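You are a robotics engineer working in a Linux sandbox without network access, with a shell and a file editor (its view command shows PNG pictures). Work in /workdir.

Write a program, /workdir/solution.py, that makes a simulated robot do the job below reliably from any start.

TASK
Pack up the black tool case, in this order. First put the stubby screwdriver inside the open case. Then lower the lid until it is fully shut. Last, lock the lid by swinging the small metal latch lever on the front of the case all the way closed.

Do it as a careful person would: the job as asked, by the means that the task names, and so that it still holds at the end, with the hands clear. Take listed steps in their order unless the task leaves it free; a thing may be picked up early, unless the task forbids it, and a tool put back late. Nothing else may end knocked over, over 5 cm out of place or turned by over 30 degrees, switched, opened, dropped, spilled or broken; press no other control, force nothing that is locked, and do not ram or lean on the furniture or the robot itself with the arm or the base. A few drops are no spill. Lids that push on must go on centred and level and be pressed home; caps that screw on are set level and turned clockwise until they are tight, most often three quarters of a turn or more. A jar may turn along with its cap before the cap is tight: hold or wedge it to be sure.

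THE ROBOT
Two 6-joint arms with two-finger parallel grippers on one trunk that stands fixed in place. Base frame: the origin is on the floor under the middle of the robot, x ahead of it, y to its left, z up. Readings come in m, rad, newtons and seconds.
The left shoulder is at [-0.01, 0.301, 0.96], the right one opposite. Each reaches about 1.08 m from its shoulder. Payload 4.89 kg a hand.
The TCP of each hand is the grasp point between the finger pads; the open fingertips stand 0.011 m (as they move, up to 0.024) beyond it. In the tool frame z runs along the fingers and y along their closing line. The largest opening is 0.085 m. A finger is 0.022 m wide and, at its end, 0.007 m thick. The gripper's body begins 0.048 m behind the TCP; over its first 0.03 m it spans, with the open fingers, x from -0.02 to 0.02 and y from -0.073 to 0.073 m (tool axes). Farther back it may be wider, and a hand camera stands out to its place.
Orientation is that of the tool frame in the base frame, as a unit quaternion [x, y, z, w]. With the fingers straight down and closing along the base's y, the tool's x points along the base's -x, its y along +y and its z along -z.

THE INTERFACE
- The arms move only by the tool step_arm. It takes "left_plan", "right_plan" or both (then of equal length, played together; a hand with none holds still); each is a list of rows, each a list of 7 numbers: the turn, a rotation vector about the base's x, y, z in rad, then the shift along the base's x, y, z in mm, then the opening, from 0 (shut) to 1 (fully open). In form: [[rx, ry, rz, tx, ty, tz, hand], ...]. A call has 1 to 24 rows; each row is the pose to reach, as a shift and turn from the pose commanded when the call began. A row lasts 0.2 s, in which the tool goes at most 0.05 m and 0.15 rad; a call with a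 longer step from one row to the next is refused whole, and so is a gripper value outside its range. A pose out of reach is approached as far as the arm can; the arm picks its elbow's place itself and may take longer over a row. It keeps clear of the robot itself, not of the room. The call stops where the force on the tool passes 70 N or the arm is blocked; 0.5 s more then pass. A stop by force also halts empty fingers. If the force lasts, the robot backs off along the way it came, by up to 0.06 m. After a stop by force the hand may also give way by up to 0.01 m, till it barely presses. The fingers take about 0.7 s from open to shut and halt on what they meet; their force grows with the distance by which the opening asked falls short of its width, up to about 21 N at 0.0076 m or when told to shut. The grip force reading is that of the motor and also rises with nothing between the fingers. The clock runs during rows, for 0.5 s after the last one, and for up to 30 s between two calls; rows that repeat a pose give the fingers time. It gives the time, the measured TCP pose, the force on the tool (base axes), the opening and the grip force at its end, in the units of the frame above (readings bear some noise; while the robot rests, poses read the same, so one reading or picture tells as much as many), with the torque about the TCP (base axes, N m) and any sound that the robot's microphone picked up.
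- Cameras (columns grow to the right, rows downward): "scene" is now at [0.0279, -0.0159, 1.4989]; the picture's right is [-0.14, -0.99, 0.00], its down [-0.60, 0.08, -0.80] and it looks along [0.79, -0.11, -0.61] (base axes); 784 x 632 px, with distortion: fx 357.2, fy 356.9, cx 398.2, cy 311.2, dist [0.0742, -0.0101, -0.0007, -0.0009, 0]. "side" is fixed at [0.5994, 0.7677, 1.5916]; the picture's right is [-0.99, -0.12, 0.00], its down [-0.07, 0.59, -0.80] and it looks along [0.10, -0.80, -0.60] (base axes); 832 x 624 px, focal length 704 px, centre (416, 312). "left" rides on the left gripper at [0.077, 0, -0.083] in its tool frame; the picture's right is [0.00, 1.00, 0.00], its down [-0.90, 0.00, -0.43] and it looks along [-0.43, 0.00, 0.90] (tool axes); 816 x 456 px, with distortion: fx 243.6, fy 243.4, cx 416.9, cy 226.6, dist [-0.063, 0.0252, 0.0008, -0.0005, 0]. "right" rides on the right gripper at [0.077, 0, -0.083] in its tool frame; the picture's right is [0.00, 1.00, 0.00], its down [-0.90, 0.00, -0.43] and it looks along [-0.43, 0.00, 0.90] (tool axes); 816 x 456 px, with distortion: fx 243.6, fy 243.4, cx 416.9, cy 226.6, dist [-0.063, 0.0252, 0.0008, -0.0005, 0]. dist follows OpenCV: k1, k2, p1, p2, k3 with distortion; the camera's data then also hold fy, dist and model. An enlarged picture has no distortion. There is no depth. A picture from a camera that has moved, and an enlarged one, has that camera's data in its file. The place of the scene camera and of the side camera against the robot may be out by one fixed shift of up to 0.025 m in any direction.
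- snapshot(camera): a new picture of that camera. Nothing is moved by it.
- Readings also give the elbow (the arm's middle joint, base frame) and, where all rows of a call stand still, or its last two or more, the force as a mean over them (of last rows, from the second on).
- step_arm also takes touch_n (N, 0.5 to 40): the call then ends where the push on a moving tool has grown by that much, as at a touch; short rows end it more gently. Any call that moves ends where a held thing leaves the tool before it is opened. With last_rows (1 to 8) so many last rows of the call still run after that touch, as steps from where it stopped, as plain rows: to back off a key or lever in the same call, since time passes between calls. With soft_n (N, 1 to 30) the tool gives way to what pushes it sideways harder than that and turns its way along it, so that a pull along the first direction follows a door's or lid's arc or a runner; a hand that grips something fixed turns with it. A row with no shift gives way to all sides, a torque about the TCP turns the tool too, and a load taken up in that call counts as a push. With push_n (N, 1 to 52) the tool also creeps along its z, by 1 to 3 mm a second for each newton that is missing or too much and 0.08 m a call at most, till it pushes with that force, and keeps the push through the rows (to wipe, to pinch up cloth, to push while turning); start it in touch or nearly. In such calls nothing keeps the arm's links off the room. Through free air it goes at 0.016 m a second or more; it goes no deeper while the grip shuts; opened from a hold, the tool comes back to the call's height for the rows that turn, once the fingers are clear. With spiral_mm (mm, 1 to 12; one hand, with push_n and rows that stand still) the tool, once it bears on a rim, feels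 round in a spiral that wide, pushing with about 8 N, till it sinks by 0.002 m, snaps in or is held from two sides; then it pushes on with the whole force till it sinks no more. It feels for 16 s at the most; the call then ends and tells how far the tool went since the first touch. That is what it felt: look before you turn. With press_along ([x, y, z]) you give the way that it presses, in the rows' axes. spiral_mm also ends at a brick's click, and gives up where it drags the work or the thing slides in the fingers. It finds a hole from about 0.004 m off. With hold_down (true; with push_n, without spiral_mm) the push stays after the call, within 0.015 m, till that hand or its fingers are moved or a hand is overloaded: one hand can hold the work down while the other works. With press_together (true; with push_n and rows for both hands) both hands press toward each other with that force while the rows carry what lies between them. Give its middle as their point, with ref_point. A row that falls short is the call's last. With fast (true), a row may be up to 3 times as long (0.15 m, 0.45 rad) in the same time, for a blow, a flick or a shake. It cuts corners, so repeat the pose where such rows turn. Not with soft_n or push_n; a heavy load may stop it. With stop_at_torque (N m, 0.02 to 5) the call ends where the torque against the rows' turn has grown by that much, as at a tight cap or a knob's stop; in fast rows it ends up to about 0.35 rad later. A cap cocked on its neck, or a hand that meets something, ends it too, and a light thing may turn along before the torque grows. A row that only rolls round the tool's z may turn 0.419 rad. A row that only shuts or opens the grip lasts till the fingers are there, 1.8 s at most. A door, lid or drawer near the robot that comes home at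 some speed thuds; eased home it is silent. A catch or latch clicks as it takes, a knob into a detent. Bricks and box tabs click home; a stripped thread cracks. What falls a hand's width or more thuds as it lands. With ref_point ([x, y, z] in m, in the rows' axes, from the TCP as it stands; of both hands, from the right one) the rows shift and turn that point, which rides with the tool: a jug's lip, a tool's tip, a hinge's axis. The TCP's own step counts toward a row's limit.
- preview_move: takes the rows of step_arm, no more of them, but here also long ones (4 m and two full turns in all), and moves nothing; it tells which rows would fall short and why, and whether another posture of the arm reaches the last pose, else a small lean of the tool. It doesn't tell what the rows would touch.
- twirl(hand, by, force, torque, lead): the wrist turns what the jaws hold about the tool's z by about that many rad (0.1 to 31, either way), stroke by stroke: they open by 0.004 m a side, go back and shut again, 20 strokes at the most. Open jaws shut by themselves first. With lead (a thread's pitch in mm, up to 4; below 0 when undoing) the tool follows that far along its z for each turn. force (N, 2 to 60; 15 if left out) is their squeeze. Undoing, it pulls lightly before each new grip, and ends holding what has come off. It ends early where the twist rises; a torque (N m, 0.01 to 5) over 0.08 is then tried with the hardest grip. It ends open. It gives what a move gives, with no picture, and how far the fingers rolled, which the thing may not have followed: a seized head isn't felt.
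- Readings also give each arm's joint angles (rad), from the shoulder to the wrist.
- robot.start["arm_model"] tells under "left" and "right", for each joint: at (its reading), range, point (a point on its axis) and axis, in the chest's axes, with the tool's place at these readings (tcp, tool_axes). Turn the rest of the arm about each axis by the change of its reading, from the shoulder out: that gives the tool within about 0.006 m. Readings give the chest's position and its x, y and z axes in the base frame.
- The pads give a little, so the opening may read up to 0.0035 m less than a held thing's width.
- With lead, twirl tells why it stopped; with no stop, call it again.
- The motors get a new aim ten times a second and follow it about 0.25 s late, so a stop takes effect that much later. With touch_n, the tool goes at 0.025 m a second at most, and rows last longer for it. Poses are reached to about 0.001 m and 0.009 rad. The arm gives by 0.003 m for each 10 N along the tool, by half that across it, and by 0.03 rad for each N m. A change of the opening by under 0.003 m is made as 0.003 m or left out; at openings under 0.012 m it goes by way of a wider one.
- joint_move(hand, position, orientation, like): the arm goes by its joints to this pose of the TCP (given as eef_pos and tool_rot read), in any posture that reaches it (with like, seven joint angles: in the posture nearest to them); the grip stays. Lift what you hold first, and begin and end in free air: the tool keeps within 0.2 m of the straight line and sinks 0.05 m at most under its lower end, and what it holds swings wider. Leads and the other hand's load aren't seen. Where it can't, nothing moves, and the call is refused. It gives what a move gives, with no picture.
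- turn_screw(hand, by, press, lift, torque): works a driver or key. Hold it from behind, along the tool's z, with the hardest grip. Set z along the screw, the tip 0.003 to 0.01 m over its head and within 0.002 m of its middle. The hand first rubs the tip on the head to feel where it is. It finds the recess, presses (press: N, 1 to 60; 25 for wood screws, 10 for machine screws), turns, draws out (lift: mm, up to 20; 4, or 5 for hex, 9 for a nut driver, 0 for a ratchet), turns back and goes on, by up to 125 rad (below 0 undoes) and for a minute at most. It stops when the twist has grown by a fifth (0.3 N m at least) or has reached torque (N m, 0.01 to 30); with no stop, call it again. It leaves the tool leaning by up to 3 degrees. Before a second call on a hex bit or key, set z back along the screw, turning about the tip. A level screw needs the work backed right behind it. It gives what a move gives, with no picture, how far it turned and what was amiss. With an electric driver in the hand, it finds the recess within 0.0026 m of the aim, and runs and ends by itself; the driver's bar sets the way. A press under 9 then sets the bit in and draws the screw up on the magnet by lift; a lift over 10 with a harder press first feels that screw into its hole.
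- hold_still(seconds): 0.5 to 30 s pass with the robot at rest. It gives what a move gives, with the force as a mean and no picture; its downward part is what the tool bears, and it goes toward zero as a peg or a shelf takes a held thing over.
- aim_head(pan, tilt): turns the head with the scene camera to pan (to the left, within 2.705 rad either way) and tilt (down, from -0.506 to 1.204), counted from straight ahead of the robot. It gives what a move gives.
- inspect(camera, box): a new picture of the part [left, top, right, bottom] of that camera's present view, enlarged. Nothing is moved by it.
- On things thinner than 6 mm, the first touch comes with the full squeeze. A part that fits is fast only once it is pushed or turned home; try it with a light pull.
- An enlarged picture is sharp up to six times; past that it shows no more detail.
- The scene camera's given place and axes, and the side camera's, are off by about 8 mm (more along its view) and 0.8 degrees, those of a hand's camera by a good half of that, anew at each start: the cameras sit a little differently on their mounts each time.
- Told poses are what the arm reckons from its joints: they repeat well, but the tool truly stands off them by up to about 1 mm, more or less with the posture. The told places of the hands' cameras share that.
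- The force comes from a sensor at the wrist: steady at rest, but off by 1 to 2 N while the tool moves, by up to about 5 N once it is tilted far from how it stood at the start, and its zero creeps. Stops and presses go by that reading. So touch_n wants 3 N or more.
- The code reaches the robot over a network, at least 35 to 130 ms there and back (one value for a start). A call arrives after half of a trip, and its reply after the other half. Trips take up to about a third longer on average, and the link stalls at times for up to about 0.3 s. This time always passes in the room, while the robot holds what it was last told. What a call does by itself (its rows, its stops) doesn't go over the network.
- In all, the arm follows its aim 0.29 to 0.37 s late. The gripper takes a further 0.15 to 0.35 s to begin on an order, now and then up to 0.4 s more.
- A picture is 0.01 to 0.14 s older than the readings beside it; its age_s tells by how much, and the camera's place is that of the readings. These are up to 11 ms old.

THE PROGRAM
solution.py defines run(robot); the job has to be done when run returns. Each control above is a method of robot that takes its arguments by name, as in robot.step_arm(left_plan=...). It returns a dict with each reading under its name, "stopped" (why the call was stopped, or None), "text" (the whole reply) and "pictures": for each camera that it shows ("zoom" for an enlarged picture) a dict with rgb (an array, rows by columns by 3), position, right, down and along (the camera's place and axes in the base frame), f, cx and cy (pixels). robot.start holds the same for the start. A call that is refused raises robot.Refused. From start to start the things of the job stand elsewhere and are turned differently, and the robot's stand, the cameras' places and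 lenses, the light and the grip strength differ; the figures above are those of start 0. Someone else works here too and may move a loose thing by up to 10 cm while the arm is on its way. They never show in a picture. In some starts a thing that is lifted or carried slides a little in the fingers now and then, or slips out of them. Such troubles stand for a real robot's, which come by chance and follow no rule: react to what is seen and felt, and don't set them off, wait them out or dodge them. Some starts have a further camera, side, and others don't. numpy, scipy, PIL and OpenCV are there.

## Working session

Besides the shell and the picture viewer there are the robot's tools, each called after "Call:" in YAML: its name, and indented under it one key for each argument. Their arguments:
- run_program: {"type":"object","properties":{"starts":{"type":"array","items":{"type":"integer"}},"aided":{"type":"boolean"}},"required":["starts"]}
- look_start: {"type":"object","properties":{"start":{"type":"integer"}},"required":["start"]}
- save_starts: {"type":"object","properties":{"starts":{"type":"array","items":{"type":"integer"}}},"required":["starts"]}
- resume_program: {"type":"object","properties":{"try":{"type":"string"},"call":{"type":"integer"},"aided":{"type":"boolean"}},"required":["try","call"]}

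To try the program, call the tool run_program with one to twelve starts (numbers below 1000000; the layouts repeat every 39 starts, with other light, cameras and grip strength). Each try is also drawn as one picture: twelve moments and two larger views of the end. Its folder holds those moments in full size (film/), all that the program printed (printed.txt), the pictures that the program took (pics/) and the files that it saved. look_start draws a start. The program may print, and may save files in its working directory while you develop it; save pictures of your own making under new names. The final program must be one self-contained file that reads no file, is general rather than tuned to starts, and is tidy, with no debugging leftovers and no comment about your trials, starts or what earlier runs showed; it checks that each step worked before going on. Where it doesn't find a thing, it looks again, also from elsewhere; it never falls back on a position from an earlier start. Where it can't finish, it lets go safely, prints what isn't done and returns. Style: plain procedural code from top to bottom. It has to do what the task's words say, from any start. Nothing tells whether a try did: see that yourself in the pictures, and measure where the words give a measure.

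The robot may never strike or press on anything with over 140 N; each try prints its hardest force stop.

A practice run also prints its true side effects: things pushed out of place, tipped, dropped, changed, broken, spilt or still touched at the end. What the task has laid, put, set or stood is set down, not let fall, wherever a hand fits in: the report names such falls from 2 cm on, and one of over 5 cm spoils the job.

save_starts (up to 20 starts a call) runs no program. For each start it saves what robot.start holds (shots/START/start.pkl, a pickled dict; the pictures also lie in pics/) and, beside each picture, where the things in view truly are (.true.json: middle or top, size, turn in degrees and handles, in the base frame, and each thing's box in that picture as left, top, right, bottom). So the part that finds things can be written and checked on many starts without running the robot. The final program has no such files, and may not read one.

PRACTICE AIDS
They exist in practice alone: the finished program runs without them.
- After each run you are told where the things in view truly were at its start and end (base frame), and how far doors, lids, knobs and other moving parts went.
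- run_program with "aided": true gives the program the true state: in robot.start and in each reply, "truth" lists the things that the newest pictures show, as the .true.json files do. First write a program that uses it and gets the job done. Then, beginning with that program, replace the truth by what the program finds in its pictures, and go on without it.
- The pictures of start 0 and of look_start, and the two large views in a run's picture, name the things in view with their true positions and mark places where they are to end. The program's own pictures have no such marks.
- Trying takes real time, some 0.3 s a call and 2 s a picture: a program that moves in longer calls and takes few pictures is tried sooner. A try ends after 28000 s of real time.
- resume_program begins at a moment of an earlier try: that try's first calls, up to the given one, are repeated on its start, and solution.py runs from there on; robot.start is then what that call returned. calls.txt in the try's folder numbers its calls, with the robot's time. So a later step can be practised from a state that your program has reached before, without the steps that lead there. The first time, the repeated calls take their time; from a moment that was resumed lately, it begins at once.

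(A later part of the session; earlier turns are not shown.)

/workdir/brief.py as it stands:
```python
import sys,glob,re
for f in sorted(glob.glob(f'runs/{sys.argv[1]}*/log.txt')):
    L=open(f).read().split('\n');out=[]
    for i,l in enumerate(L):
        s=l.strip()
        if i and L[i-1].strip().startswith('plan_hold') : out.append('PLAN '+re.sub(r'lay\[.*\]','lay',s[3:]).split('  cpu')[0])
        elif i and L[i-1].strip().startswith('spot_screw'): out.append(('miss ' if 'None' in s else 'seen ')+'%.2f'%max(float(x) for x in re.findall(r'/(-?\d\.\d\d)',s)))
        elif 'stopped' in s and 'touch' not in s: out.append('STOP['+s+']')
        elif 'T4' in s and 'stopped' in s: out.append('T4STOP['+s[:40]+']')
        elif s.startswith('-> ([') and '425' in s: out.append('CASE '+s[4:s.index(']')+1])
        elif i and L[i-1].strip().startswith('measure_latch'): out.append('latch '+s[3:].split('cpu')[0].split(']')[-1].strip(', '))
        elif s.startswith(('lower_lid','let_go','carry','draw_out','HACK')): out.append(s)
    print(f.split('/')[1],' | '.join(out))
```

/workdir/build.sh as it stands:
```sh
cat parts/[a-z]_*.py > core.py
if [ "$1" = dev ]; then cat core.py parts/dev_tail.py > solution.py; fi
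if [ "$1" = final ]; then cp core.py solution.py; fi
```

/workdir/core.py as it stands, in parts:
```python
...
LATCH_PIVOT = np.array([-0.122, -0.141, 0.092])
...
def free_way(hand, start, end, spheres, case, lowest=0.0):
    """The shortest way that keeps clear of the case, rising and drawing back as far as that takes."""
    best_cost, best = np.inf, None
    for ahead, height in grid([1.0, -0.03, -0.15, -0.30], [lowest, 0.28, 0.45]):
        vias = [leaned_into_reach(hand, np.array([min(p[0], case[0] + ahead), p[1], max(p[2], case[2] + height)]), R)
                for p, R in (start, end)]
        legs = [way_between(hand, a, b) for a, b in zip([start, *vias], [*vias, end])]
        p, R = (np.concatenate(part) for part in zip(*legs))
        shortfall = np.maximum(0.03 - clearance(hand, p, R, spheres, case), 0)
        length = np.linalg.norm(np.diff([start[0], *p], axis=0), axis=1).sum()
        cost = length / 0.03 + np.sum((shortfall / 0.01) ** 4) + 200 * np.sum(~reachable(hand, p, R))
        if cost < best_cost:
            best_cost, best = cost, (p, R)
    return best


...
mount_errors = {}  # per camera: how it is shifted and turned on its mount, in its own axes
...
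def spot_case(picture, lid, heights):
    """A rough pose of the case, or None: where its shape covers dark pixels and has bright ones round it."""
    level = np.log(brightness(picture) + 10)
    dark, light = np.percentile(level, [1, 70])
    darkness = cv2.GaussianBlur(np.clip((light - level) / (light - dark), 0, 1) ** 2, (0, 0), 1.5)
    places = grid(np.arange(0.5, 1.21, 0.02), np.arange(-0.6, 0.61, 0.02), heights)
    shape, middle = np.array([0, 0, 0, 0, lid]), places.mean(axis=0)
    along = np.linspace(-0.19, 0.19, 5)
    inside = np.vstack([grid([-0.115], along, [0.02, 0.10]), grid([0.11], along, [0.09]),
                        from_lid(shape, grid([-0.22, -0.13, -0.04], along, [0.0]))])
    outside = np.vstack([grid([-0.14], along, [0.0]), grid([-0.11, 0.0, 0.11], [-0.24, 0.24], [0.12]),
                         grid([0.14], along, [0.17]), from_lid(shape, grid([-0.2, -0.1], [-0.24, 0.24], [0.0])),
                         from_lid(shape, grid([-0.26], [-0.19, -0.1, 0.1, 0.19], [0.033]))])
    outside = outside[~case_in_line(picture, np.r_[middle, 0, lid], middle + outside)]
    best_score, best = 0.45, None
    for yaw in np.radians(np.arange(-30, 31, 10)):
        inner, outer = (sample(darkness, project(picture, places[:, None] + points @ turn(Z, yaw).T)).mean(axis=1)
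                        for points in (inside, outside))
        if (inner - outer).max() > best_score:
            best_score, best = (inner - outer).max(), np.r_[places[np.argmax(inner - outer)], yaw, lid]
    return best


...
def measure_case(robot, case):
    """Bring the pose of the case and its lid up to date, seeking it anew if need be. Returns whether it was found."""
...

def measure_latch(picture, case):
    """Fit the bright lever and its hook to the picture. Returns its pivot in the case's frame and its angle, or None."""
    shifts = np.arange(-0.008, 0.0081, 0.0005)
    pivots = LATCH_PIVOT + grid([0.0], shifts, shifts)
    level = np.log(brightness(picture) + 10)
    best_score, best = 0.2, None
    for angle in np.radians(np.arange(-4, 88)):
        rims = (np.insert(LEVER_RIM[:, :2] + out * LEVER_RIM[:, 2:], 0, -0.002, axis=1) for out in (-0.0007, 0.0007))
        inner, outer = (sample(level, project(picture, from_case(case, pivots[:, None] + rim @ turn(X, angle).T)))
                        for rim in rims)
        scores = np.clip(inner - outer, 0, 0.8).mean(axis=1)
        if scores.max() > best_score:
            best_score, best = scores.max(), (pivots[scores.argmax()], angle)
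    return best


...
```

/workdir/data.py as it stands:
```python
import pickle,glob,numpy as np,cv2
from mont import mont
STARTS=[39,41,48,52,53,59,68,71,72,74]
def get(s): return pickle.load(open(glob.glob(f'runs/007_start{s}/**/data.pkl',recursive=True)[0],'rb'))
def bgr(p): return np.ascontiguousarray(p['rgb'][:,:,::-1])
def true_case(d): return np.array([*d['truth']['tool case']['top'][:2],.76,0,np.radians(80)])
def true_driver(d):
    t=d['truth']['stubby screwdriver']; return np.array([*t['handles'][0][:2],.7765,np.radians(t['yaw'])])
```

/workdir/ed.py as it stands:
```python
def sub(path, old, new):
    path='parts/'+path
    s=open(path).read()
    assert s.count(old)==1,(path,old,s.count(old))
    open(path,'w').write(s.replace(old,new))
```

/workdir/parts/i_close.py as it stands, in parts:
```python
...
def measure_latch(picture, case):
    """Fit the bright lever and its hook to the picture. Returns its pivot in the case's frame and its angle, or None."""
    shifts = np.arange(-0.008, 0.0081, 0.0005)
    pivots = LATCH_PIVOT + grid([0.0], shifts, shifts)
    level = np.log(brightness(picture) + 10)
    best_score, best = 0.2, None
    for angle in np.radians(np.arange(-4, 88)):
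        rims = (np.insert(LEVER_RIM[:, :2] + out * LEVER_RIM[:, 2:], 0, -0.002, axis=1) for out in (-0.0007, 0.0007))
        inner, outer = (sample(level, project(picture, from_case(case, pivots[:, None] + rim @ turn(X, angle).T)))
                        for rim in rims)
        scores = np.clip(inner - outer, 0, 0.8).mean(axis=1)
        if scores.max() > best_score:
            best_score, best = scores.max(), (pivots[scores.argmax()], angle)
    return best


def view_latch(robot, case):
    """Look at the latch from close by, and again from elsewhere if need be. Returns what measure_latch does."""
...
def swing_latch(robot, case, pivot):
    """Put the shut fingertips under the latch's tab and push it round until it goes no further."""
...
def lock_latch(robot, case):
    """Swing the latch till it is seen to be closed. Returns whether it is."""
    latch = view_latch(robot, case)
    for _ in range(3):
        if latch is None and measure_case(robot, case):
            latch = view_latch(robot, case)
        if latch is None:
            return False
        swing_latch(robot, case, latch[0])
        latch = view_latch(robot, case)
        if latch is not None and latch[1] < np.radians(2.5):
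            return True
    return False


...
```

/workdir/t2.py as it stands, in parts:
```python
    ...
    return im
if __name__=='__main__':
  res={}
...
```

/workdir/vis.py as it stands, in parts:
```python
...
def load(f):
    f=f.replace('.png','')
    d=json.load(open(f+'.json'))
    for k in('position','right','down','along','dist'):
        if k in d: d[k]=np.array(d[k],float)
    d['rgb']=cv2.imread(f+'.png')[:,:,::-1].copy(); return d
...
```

```bash
cd /workdir && cat > t21.py <<'EOF'
from t2 import *
import inspect,sys
from multiprocessing import Pool
exec(inspect.getsource(measure_latch).replace('return best','return best_score,best').replace('best_score, best = 0.','best_score, best = -0.'))
def job(f):
    out=[]
    for p in pickle.load(open(f,'rb')):
        if p.get('use')=='measure_latch':
            mount_errors.update(p['mounts']);s,b=measure_latch(p,p['case']);out.append('%.2f@%.0f %s'%(s,np.degrees(b[1]),(b[0]-LATCH_PIVOT)[1:]*1000))
    return f,out
if __name__=='__main__':
    for r in Pool(2).map(job,sorted(f for a in sys.argv[1:] for f in glob.glob(f'runs/{a}*/pics.pkl'))): print(*r)
EOF
OMP_NUM_THREADS=1 python3 t21.py 008 009 010 013
```

```text
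runs/008_start0/pics.pkl []
runs/008_start1/pics.pkl []
runs/008_start20/pics.pkl []
runs/008_start23/pics.pkl []
runs/008_start32/pics.pkl []
runs/008_start9/pics.pkl []
runs/009_start0/pics.pkl ['0.67@80 [-0.5 -0.5]', '0.72@0 [-0.5 -0.5]']
runs/009_start14/pics.pkl ['0.70@80 [-0.5  0.5]', '0.73@0 [-0.5  0.5]']
runs/009_start15/pics.pkl ['0.70@81 [0.  1.5]', '0.72@0 [-0.5  1.5]']
runs/009_start17/pics.pkl ['0.72@81 [ 0.  -0.5]', '0.72@0 [ 0.  -0.5]']
runs/009_start18/pics.pkl ['0.71@80 [-0.5  0. ]', '0.73@0 [-0.5  0.5]']
runs/009_start19/pics.pkl ['0.71@80 [0. 0.]', '0.73@0 [0. 1.]']
runs/009_start2/pics.pkl ['0.71@81 [0.5 0.5]', '0.73@1 [1.  0.5]']
runs/009_start33/pics.pkl ['0.72@80 [ 0.  -0.5]', '0.73@0 [0. 0.]']
runs/009_start35/pics.pkl ['0.72@80 [-0.5 -1.5]', '0.71@0 [-0.5 -0.5]']
runs/009_start37/pics.pkl ['0.72@81 [ 0.  -0.5]', '0.72@0 [-0.5 -0.5]']
runs/009_start4/pics.pkl ['0.72@81 [0. 0.]', '0.72@0 [-0.5  0. ]']
runs/009_start8/pics.pkl ['0.73@80 [ 0.5 -0.5]', '0.73@0 [0.5 0.5]']
runs/010_start0/pics.pkl ['0.68@81 [ 0.5 -1. ]', '0.73@1 [ 1. -1.]']
runs/010_start14/pics.pkl ['0.69@80 [0.5 0. ]', '0.72@0 [0.5 0. ]']
runs/010_start18/pics.pkl ['0.72@80 [ 0.  -0.5]', '0.73@0 [0.  0.5]']
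runs/010_start32/pics.pkl ['0.69@81 [ 1. -1.]', '0.73@0 [ 1.  -0.5]']
runs/010_start35/pics.pkl ['0.71@81 [ 0. -2.]', '0.72@1 [ 0.5 -2. ]']
runs/010_start9/pics.pkl ['0.72@80 [ 0.5 -1. ]', '0.73@0 [0.5 0. ]']
runs/013_start1/pics.pkl ['0.22@67 [-1.  3.]', '0.24@76 [6.5 3. ]', '0.23@73 [5. 2.]', '0.24@76 [7.  3.5]']
runs/013_start14/pics.pkl ['0.21@58 [-7.5 -5. ]', '0.21@57 [-3.  3.]', '0.22@73 [-5. -8.]', '0.21@57 [-3.  3.]']
runs/013_start19/pics.pkl ['0.21@66 [-2.   3.5]', '0.20@69 [-0.5  5.5]', '0.20@66 [-2.5  3.5]', '0.21@72 [-8.  -7.5]']
runs/013_start21/pics.pkl ['0.22@73 [3. 8.]', '0.22@67 [-0.5  3. ]', '0.22@68 [0.  3.5]', '0.22@72 [2.5 7. ]']
```

```bash
cd /workdir && python3 - <<'EOF'
from ed import sub
sub('i_close.py','best_score, best = 0.2, None','best_score, best = 0.45, None')
sub('i_close.py','''    latch = view_latch(robot, case)
    for _ in range(3):
        if latch is None and measure_case(robot, case):
            latch = view_latch(robot, case)
        if latch is None:
            return False
        swing_latch(robot, case, latch[0])
        latch = view_latch(robot, case)
        if latch is not None and latch[1] < np.radians(2.5):
            return True
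    return False
''','''    for _ in range(3):
        latch = view_latch(robot, case)
        if latch is not None:
            swing_latch(robot, case, latch[0])
            latch = view_latch(robot, case)
        if latch is not None and latch[1] < np.radians(2.5):
            return True
        measure_case(robot, case)
    return False
''')
EOF
sh build.sh dev
```

```text
(no output)
```

Call:
run_program:
  starts: [117,120,122,123,124,127,128,129,130,133,138,139]

```text
start 117: the program ran to its end; ended at 283 s after 114 calls; force stops 0; side effects: none; picture: runs/014_start117/film.png
truly, at the start (base frame, m): stubby screwdriver middle [0.99, 0.236, 0.776], turned 59.0 degrees; tool case top [0.97, -0.15, 0.768], turned -90.0 degrees; tool case lid middle [1.093, -0.15, 1.001], turned to 80.0 degrees (shut 0.0, open 105.0); tool case latch middle [0.843, -0.319, 0.858], turned to 80.0 degrees (shut 0.0, open 80.0)
truly, at the end (base frame, m): stubby screwdriver middle [0.929, -0.057, 0.777], turned 139.0 degrees; tool case top [0.97, -0.15, 0.768], turned -90.0 degrees; tool case lid middle [0.969, -0.15, 0.907], turned to -0.0 degrees (shut 0.0, open 105.0); tool case latch middle [0.843, -0.29, 0.881], turned to -0.0 degrees (shut 0.0, open 80.0)
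truly, parts that move: tool case lid turns from 0 (shut) to 105 (open) degrees: 80 at the start, -0 to 80.1 on the way, -0 at the end; tool case latch turns from 0 (shut) to 80 (open) degrees: 80 at the start, -0 to 80 on the way, -0 at the end
Done: the screwdriver is in the case, the lid is shut and the latch is closed.

start 120: the program ran to its end; ended at 230 s after 93 calls; force stops 0; side effects: none; picture: runs/014_start120/film.png
truly, at the start (base frame, m): stubby screwdriver middle [0.85, 0.2, 0.776], turned -90.0 degrees; tool case top [0.87, -0.15, 0.768], turned -90.0 degrees; tool case lid middle [0.993, -0.15, 1.001], turned to 80.0 degrees (shut 0.0, open 105.0); tool case latch middle [0.743, -0.319, 0.858], turned to 80.0 degrees (shut 0.0, open 80.0)
truly, at the end (base frame, m): stubby screwdriver middle [0.835, -0.109, 0.784], turned -136.0 degrees; tool case top [0.87, -0.15, 0.768], turned -90.0 degrees; tool case lid middle [0.869, -0.15, 0.907], turned to -0.0 degrees (shut 0.0, open 105.0); tool case latch middle [0.743, -0.29, 0.881], turned to -0.0 degrees (shut 0.0, open 80.0)
truly, parts that move: tool case lid turns from 0 (shut) to 105 (open) degrees: 80 at the start, -0 to 80.3 on the way, -0 at the end; tool case latch turns from 0 (shut) to 80 (open) degrees: 80 at the start, -0 to 80 on the way, -0 at the end
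Done: the screwdriver is in the case, the lid is shut and the latch is closed.

start 122: the program ran to its end; ended at 233 s after 93 calls; force stops 0; side effects: none; picture: runs/014_start122/film.png
truly, at the start (base frame, m): stubby screwdriver middle [0.9, 0.2, 0.776], turned -90.0 degrees; tool case top [0.92, -0.15, 0.768], turned -90.0 degrees; tool case lid middle [1.043, -0.15, 1.001], turned to 80.0 degrees (shut 0.0, open 105.0); tool case latch middle [0.793, -0.319, 0.858], turned to 80.0 degrees (shut 0.0, open 80.0)
truly, at the end (base frame, m): stubby screwdriver middle [0.949, -0.148, 0.784], turned -47.0 degrees; tool case top [0.92, -0.15, 0.768], turned -90.0 degrees; tool case lid middle [0.919, -0.15, 0.907], turned to -0.0 degrees (shut 0.0, open 105.0); tool case latch middle [0.793, -0.29, 0.881], turned to -0.0 degrees (shut 0.0, open 80.0)
truly, parts that move: tool case lid turns from 0 (shut) to 105 (open) degrees: 80 at the start, -0 to 80.2 on the way, -0 at the end; tool case latch turns from 0 (shut) to 80 (open) degrees: 80 at the start, -0 to 80 on the way, -0 at the end
Done: the screwdriver is in the case, the lid is shut and the latch is closed.

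start 123: the program ran to its end; ended at 238 s after 94 calls; force stops 0; side effects: none; picture: runs/014_start123/film.png
truly, at the start (base frame, m): stubby screwdriver middle [0.9, 0.3, 0.776], turned -90.0 degrees; tool case top [0.92, -0.05, 0.768], turned -90.0 degrees; tool case lid middle [1.043, -0.05, 1.001], turned to 80.0 degrees (shut 0.0, open 105.0); tool case latch middle [0.793, -0.219, 0.858], turned to 80.0 degrees (shut 0.0, open 80.0)
truly, at the end (base frame, m): stubby screwdriver middle [0.927, -0.054, 0.784], turned -75.0 degrees; tool case top [0.92, -0.05, 0.768], turned -90.0 degrees; tool case lid middle [0.919, -0.05, 0.907], turned to -0.0 degrees (shut 0.0, open 105.0); tool case latch middle [0.793, -0.19, 0.881], turned to -0.0 degrees (shut 0.0, open 80.0)
truly, parts that move: tool case lid turns from 0 (shut) to 105 (open) degrees: 80 at the start, 0 to 80.2 on the way, -0 at the end; tool case latch turns from 0 (shut) to 80 (open) degrees: 80 at the start, -0 to 80 on the way, -0 at the end
Done: the screwdriver is in the case, the lid is shut and the latch is closed.

start 124: the program ran to its end; ended at 228 s after 95 calls; force stops 0; side effects: none; picture: runs/014_start124/film.png
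truly, at the start (base frame, m): stubby screwdriver middle [0.8, 0.2, 0.776], turned -90.0 degrees; tool case top [0.82, -0.15, 0.768], turned -90.0 degrees; tool case lid middle [0.943, -0.15, 1.001], turned to 80.0 degrees (shut 0.0, open 105.0); tool case latch middle [0.693, -0.319, 0.858], turned to 80.0 degrees (shut 0.0, open 80.0)
truly, at the end (base frame, m): stubby screwdriver middle [0.783, -0.109, 0.784], turned -135.0 degrees; tool case top [0.82, -0.15, 0.768], turned -90.0 degrees; tool case lid middle [0.819, -0.15, 0.907], turned to -0.0 degrees (shut 0.0, open 105.0); tool case latch middle [0.693, -0.29, 0.881], turned to -0.0 degrees (shut 0.0, open 80.0)
truly, parts that move: tool case lid turns from 0 (shut) to 105 (open) degrees: 80 at the start, -0 to 80.1 on the way, -0 at the end; tool case latch turns from 0 (shut) to 80 (open) degrees: 80 at the start, -0 to 80 on the way, -0 at the end
Done: the screwdriver is in the case, the lid is shut and the latch is closed.

start 127: the program ran to its end; ended at 226 s after 93 calls; force stops 0; side effects: none; picture: runs/014_start127/film.png
truly, at the start (base frame, m): stubby screwdriver middle [0.941, 0.254, 0.776], turned 7.0 degrees; tool case top [0.77, -0.1, 0.768], turned -90.0 degrees; tool case lid middle [0.893, -0.1, 1.001], turned to 80.0 degrees (shut 0.0, open 105.0); tool case latch middle [0.643, -0.269, 0.858], turned to 80.0 degrees (shut 0.0, open 80.0)
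truly, at the end (base frame, m): stubby screwdriver middle [0.788, -0.062, 0.784], turned 46.0 degrees; tool case top [0.77, -0.1, 0.768], turned -90.0 degrees; tool case lid middle [0.769, -0.1, 0.907], turned to -0.0 degrees (shut 0.0, open 105.0); tool case latch middle [0.643, -0.24, 0.881], turned to -0.0 degrees (shut 0.0, open 80.0)
truly, parts that move: tool case lid turns from 0 (shut) to 105 (open) degrees: 80 at the start, -0 to 80.2 on the way, -0 at the end; tool case latch turns from 0 (shut) to 80 (open) degrees: 80 at the start, -0 to 80 on the way, -0 at the end
Done: the screwdriver is in the case, the lid is shut and the latch is closed.

start 128: the program ran to its end; ended at 231 s after 94 calls; force stops 0; side effects: none; picture: runs/014_start128/film.png
truly, at the start (base frame, m): stubby screwdriver middle [0.965, 0.19, 0.776], turned 61.0 degrees; tool case top [0.82, -0.15, 0.768], turned -90.0 degrees; tool case lid middle [0.943, -0.15, 1.001], turned to 80.0 degrees (shut 0.0, open 105.0); tool case latch middle [0.693, -0.319, 0.858], turned to 80.0 degrees (shut 0.0, open 80.0)
truly, at the end (base frame, m): stubby screwdriver middle [0.829, -0.113, 0.784], turned 44.0 degrees; tool case top [0.82, -0.15, 0.768], turned -90.0 degrees; tool case lid middle [0.819, -0.15, 0.907], turned to -0.0 degrees (shut 0.0, open 105.0); tool case latch middle [0.693, -0.29, 0.881], turned to -0.0 degrees (shut 0.0, open 80.0)
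truly, parts that move: tool case lid turns from 0 (shut) to 105 (open) degrees: 80 at the start, -0 to 80.1 on the way, -0 at the end; tool case latch turns from 0 (shut) to 80 (open) degrees: 80 at the start, -0 to 80 on the way, -0 at the end
Done: the screwdriver is in the case, the lid is shut and the latch is closed.

start 129: the program ran to its end; ended at 235 s after 94 calls; force stops 0; side effects: none; picture: runs/014_start129/film.png
truly, at the start (base frame, m): stubby screwdriver middle [0.856, 0.288, 0.776], turned -157.0 degrees; tool case top [0.82, 0.0, 0.768], turned -90.0 degrees; tool case lid middle [0.943, 0.0, 1.001], turned to 80.0 degrees (shut 0.0, open 105.0); tool case latch middle [0.693, -0.169, 0.858], turned to 80.0 degrees (shut 0.0, open 80.0)
truly, at the end (base frame, m): stubby screwdriver middle [0.783, 0.041, 0.784], turned -127.0 degrees; tool case top [0.82, 0.0, 0.768], turned -90.0 degrees; tool case lid middle [0.819, 0.0, 0.907], turned to -0.0 degrees (shut 0.0, open 105.0); tool case latch middle [0.693, -0.14, 0.881], turned to -0.0 degrees (shut 0.0, open 80.0)
truly, parts that move: tool case lid turns from 0 (shut) to 105 (open) degrees: 80 at the start, -0 to 80.1 on the way, -0 at the end; tool case latch turns from 0 (shut) to 80 (open) degrees: 80 at the start, -0 to 80 on the way, -0 at the end
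Done: the screwdriver is in the case, the lid is shut and the latch is closed.

start 130: the program ran to its end; ended at 244 s after 94 calls; force stops 0; side effects: none; picture: runs/014_start130/film.png
truly, at the start (base frame, m): stubby screwdriver middle [0.866, 0.418, 0.776], turned 168.0 degrees; tool case top [0.82, -0.15, 0.768], turned -90.0 degrees; tool case lid middle [0.943, -0.15, 1.001], turned to 80.0 degrees (shut 0.0, open 105.0); tool case latch middle [0.693, -0.319, 0.858], turned to 80.0 degrees (shut 0.0, open 80.0)
truly, at the end (base frame, m): stubby screwdriver middle [0.783, -0.092, 0.784], turned 135.0 degrees; tool case top [0.82, -0.15, 0.768], turned -90.0 degrees; tool case lid middle [0.819, -0.15, 0.907], turned to -0.0 degrees (shut 0.0, open 105.0); tool case latch middle [0.693, -0.29, 0.881], turned to -0.0 degrees (shut 0.0, open 80.0)
truly, parts that move: tool case lid turns from 0 (shut) to 105 (open) degrees: 80 at the start, -0 to 80.2 on the way, -0 at the end; tool case latch turns from 0 (shut) to 80 (open) degrees: 80 at the start, -0 to 80 on the way, -0 at the end
Done: the screwdriver is in the case, the lid is shut and the latch is closed.

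start 133: the program ran to its end; ended at 231 s after 93 calls; force stops 0; side effects: none; picture: runs/014_start133/film.png
truly, at the start (base frame, m): stubby screwdriver middle [0.9, 0.3, 0.776], turned -90.0 degrees; tool case top [0.92, -0.05, 0.768], turned -90.0 degrees; tool case lid middle [1.043, -0.05, 1.001], turned to 80.0 degrees (shut 0.0, open 105.0); tool case latch middle [0.793, -0.219, 0.858], turned to 80.0 degrees (shut 0.0, open 80.0)
truly, at the end (base frame, m): stubby screwdriver middle [0.882, -0.004, 0.784], turned -134.0 degrees; tool case top [0.92, -0.05, 0.768], turned -90.0 degrees; tool case lid middle [0.919, -0.05, 0.907], turned to -0.0 degrees (shut 0.0, open 105.0); tool case latch middle [0.793, -0.19, 0.881], turned to -0.0 degrees (shut 0.0, open 80.0)
truly, parts that move: tool case lid turns from 0 (shut) to 105 (open) degrees: 80 at the start, -0 to 80.3 on the way, -0 at the end; tool case latch turns from 0 (shut) to 80 (open) degrees: 80 at the start, -0 to 80 on the way, -0 at the end
Done: the screwdriver is in the case, the lid is shut and the latch is closed.

start 138: the program ran to its end; ended at 251 s after 97 calls; force stops 0; side effects: none; picture: runs/014_start138/film.png
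truly, at the start (base frame, m): stubby screwdriver middle [0.986, 0.348, 0.776], turned -115.0 degrees; tool case top [0.92, -0.05, 0.768], turned -90.0 degrees; tool case lid middle [1.043, -0.05, 1.001], turned to 80.0 degrees (shut 0.0, open 105.0); tool case latch middle [0.793, -0.219, 0.858], turned to 80.0 degrees (shut 0.0, open 80.0)
truly, at the end (base frame, m): stubby screwdriver middle [0.914, -0.002, 0.784], turned 104.0 degrees; tool case top [0.92, -0.05, 0.768], turned -90.0 degrees; tool case lid middle [0.919, -0.05, 0.907], turned to -0.0 degrees (shut 0.0, open 105.0); tool case latch middle [0.793, -0.19, 0.881], turned to -0.0 degrees (shut 0.0, open 80.0)
truly, parts that move: tool case lid turns from 0 (shut) to 105 (open) degrees: 80 at the start, -0 to 80.1 on the way, -0 at the end; tool case latch turns from 0 (shut) to 80 (open) degrees: 80 at the start, -0 to 80 on the way, -0 at the end
Done: the screwdriver is in the case, the lid is shut and the latch is closed.

start 139: the program ran to its end; ended at 249 s after 103 calls; force stops 0; side effects: none; picture: runs/014_start139/film.png
truly, at the start (base frame, m): stubby screwdriver middle [0.78, 0.413, 0.776], turned -6.0 degrees; tool case top [0.82, -0.05, 0.768], turned -90.0 degrees; tool case lid middle [0.943, -0.05, 1.001], turned to 80.0 degrees (shut 0.0, open 105.0); tool case latch middle [0.693, -0.219, 0.858], turned to 80.0 degrees (shut 0.0, open 80.0)
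truly, at the end (base frame, m): stubby screwdriver middle [0.838, -0.012, 0.784], turned 46.0 degrees; tool case top [0.82, -0.05, 0.768], turned -90.0 degrees; tool case lid middle [0.819, -0.05, 0.907], turned to -0.0 degrees (shut 0.0, open 105.0); tool case latch middle [0.693, -0.19, 0.881], turned to -0.0 degrees (shut 0.0, open 80.0)
truly, parts that move: tool case lid turns from 0 (shut) to 105 (open) degrees: 80 at the start, -0 to 80.2 on the way, -0 at the end; tool case latch turns from 0 (shut) to 80 (open) degrees: 80 at the start, -0 to 80 on the way, -0 at the end
Done: the screwdriver is in the case, the lid is shut and the latch is closed.
```

```bash
cd /workdir && python3 brief.py 014 | cut -c1-220 | head -150; wc -l parts/*.py core.py dev_tail.py
```

```text
014_start117 CASE [ 0.9683 -0.1502  0.7598  0.0012  1.397 ] | seen 0.58 | seen 0.52 | PLAN left/grip pitch30 lean0 skew-0 depth13 cost1.1 lay lean10 | seen 0.53 | seen 0.36 | PLAN left/grip pitch30 lean0 skew-0 depth13 c
014_start120 CASE [ 0.87   -0.1503  0.76    0.0009  1.3965] | seen 0.55 | seen 0.50 | PLAN left/grip pitch-10 lean0 skew0 depth11 cost0.1 lay lean10 | seen 0.47 | carry | let_go | seen 0.48 | lower_lid | latch 1.4137) | 
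014_start122 CASE [ 0.9202 -0.149   0.7599  0.001   1.3976] | seen 0.56 | seen 0.48 | PLAN left/grip pitch30 lean0 skew-0 depth13 cost1.1 lay lean0 | seen 0.52 | carry | let_go | seen 0.38 | lower_lid | latch 1.3963) | l
014_start123 CASE [ 0.9182 -0.0517  0.7603 -0.0021  1.3987] | seen 0.56 | seen 0.50 | PLAN left/grip pitch-20 lean0 skew-0 depth12 cost0.5 lay lean0 | seen 0.46 | carry | let_go | seen 0.46 | lower_lid | latch 1.3963) | 
014_start124 CASE [ 0.8204 -0.1493  0.7611 -0.      1.3947] | seen 0.57 | seen 0.50 | PLAN left/grip pitch0 lean0 skew0 depth9 cost0.0 lay lean0 | seen 0.49 | carry | let_go | seen 0.42 | lower_lid | latch 1.3963) | latc
014_start127 CASE [ 0.7697 -0.1017  0.76    0.0013  1.3958] | seen 0.56 | seen 0.49 | PLAN left/grip pitch0 lean0 skew0 depth9 cost0.0 lay lean0 | seen 0.52 | carry | let_go | seen 0.46 | lower_lid | latch 1.3963) | latc
014_start128 CASE [ 0.8193 -0.149   0.7596 -0.0018  1.3981] | seen 0.59 | seen 0.67 | PLAN left/grip pitch0 lean4 skew-0 depth11 cost0.3 lay lean10 | seen 0.71 | carry | let_go | seen 0.48 | lower_lid | latch 1.3963) | l
014_start129 CASE [0.818  0.0002 0.7597 0.0014 1.3977] | seen 0.45 | seen 0.51 | PLAN left/grip pitch-10 lean0 skew-10 depth11 cost0.6 lay lean0 | seen 0.55 | carry | let_go | seen 0.60 | lower_lid | latch 1.3963) | latc
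014_start130 CASE [ 0.821  -0.1514  0.7594  0.0023  1.3949] | seen 0.43 | seen 0.60 | PLAN left/grip pitch0 lean0 skew-0 depth9 cost0.0 lay lean0 | seen 0.41 | carry | let_go | seen 0.40 | lower_lid | latch 1.4137) | lat
014_start133 CASE [ 0.9191 -0.049   0.7594  0.001   1.3971] | seen 0.54 | seen 0.48 | PLAN left/grip pitch-10 lean0 skew0 depth11 cost0.1 lay lean10 | seen 0.48 | carry | let_go | seen 0.46 | lower_lid | latch 1.4137) | 
014_start138 CASE [ 0.9189 -0.0497  0.76   -0.0024  1.397 ] | seen 0.68 | seen 0.73 | PLAN left/grip pitch-20 lean0 skew-0 depth12 cost0.5 lay lean0 | seen 0.68 | carry | let_go | seen 0.56 | lower_lid | latch 1.3963) | 
014_start139 CASE [ 0.8211 -0.0493  0.7603  0.0022  1.3963] | seen 0.51 | seen 0.54 | PLAN left/grip pitch0 lean0 skew-0 depth9 cost0.0 lay lean0 | seen 0.56 | seen 0.57 | PLAN left/grip pitch0 lean0 skew-0 depth9 cost0.
   228 parts/a_geometry.py
    69 parts/b_motion.py
    64 parts/c_pictures.py
   111 parts/d_case.py
    43 parts/dev_collect.py
    59 parts/dev_tail.py
   104 parts/e_driver.py
   111 parts/f_plan.py
   102 parts/g_survey.py
    83 parts/h_stow.py
   117 parts/i_close.py
   989 core.py
  2080 totalwc: dev_tail.py: No such file or directory
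```

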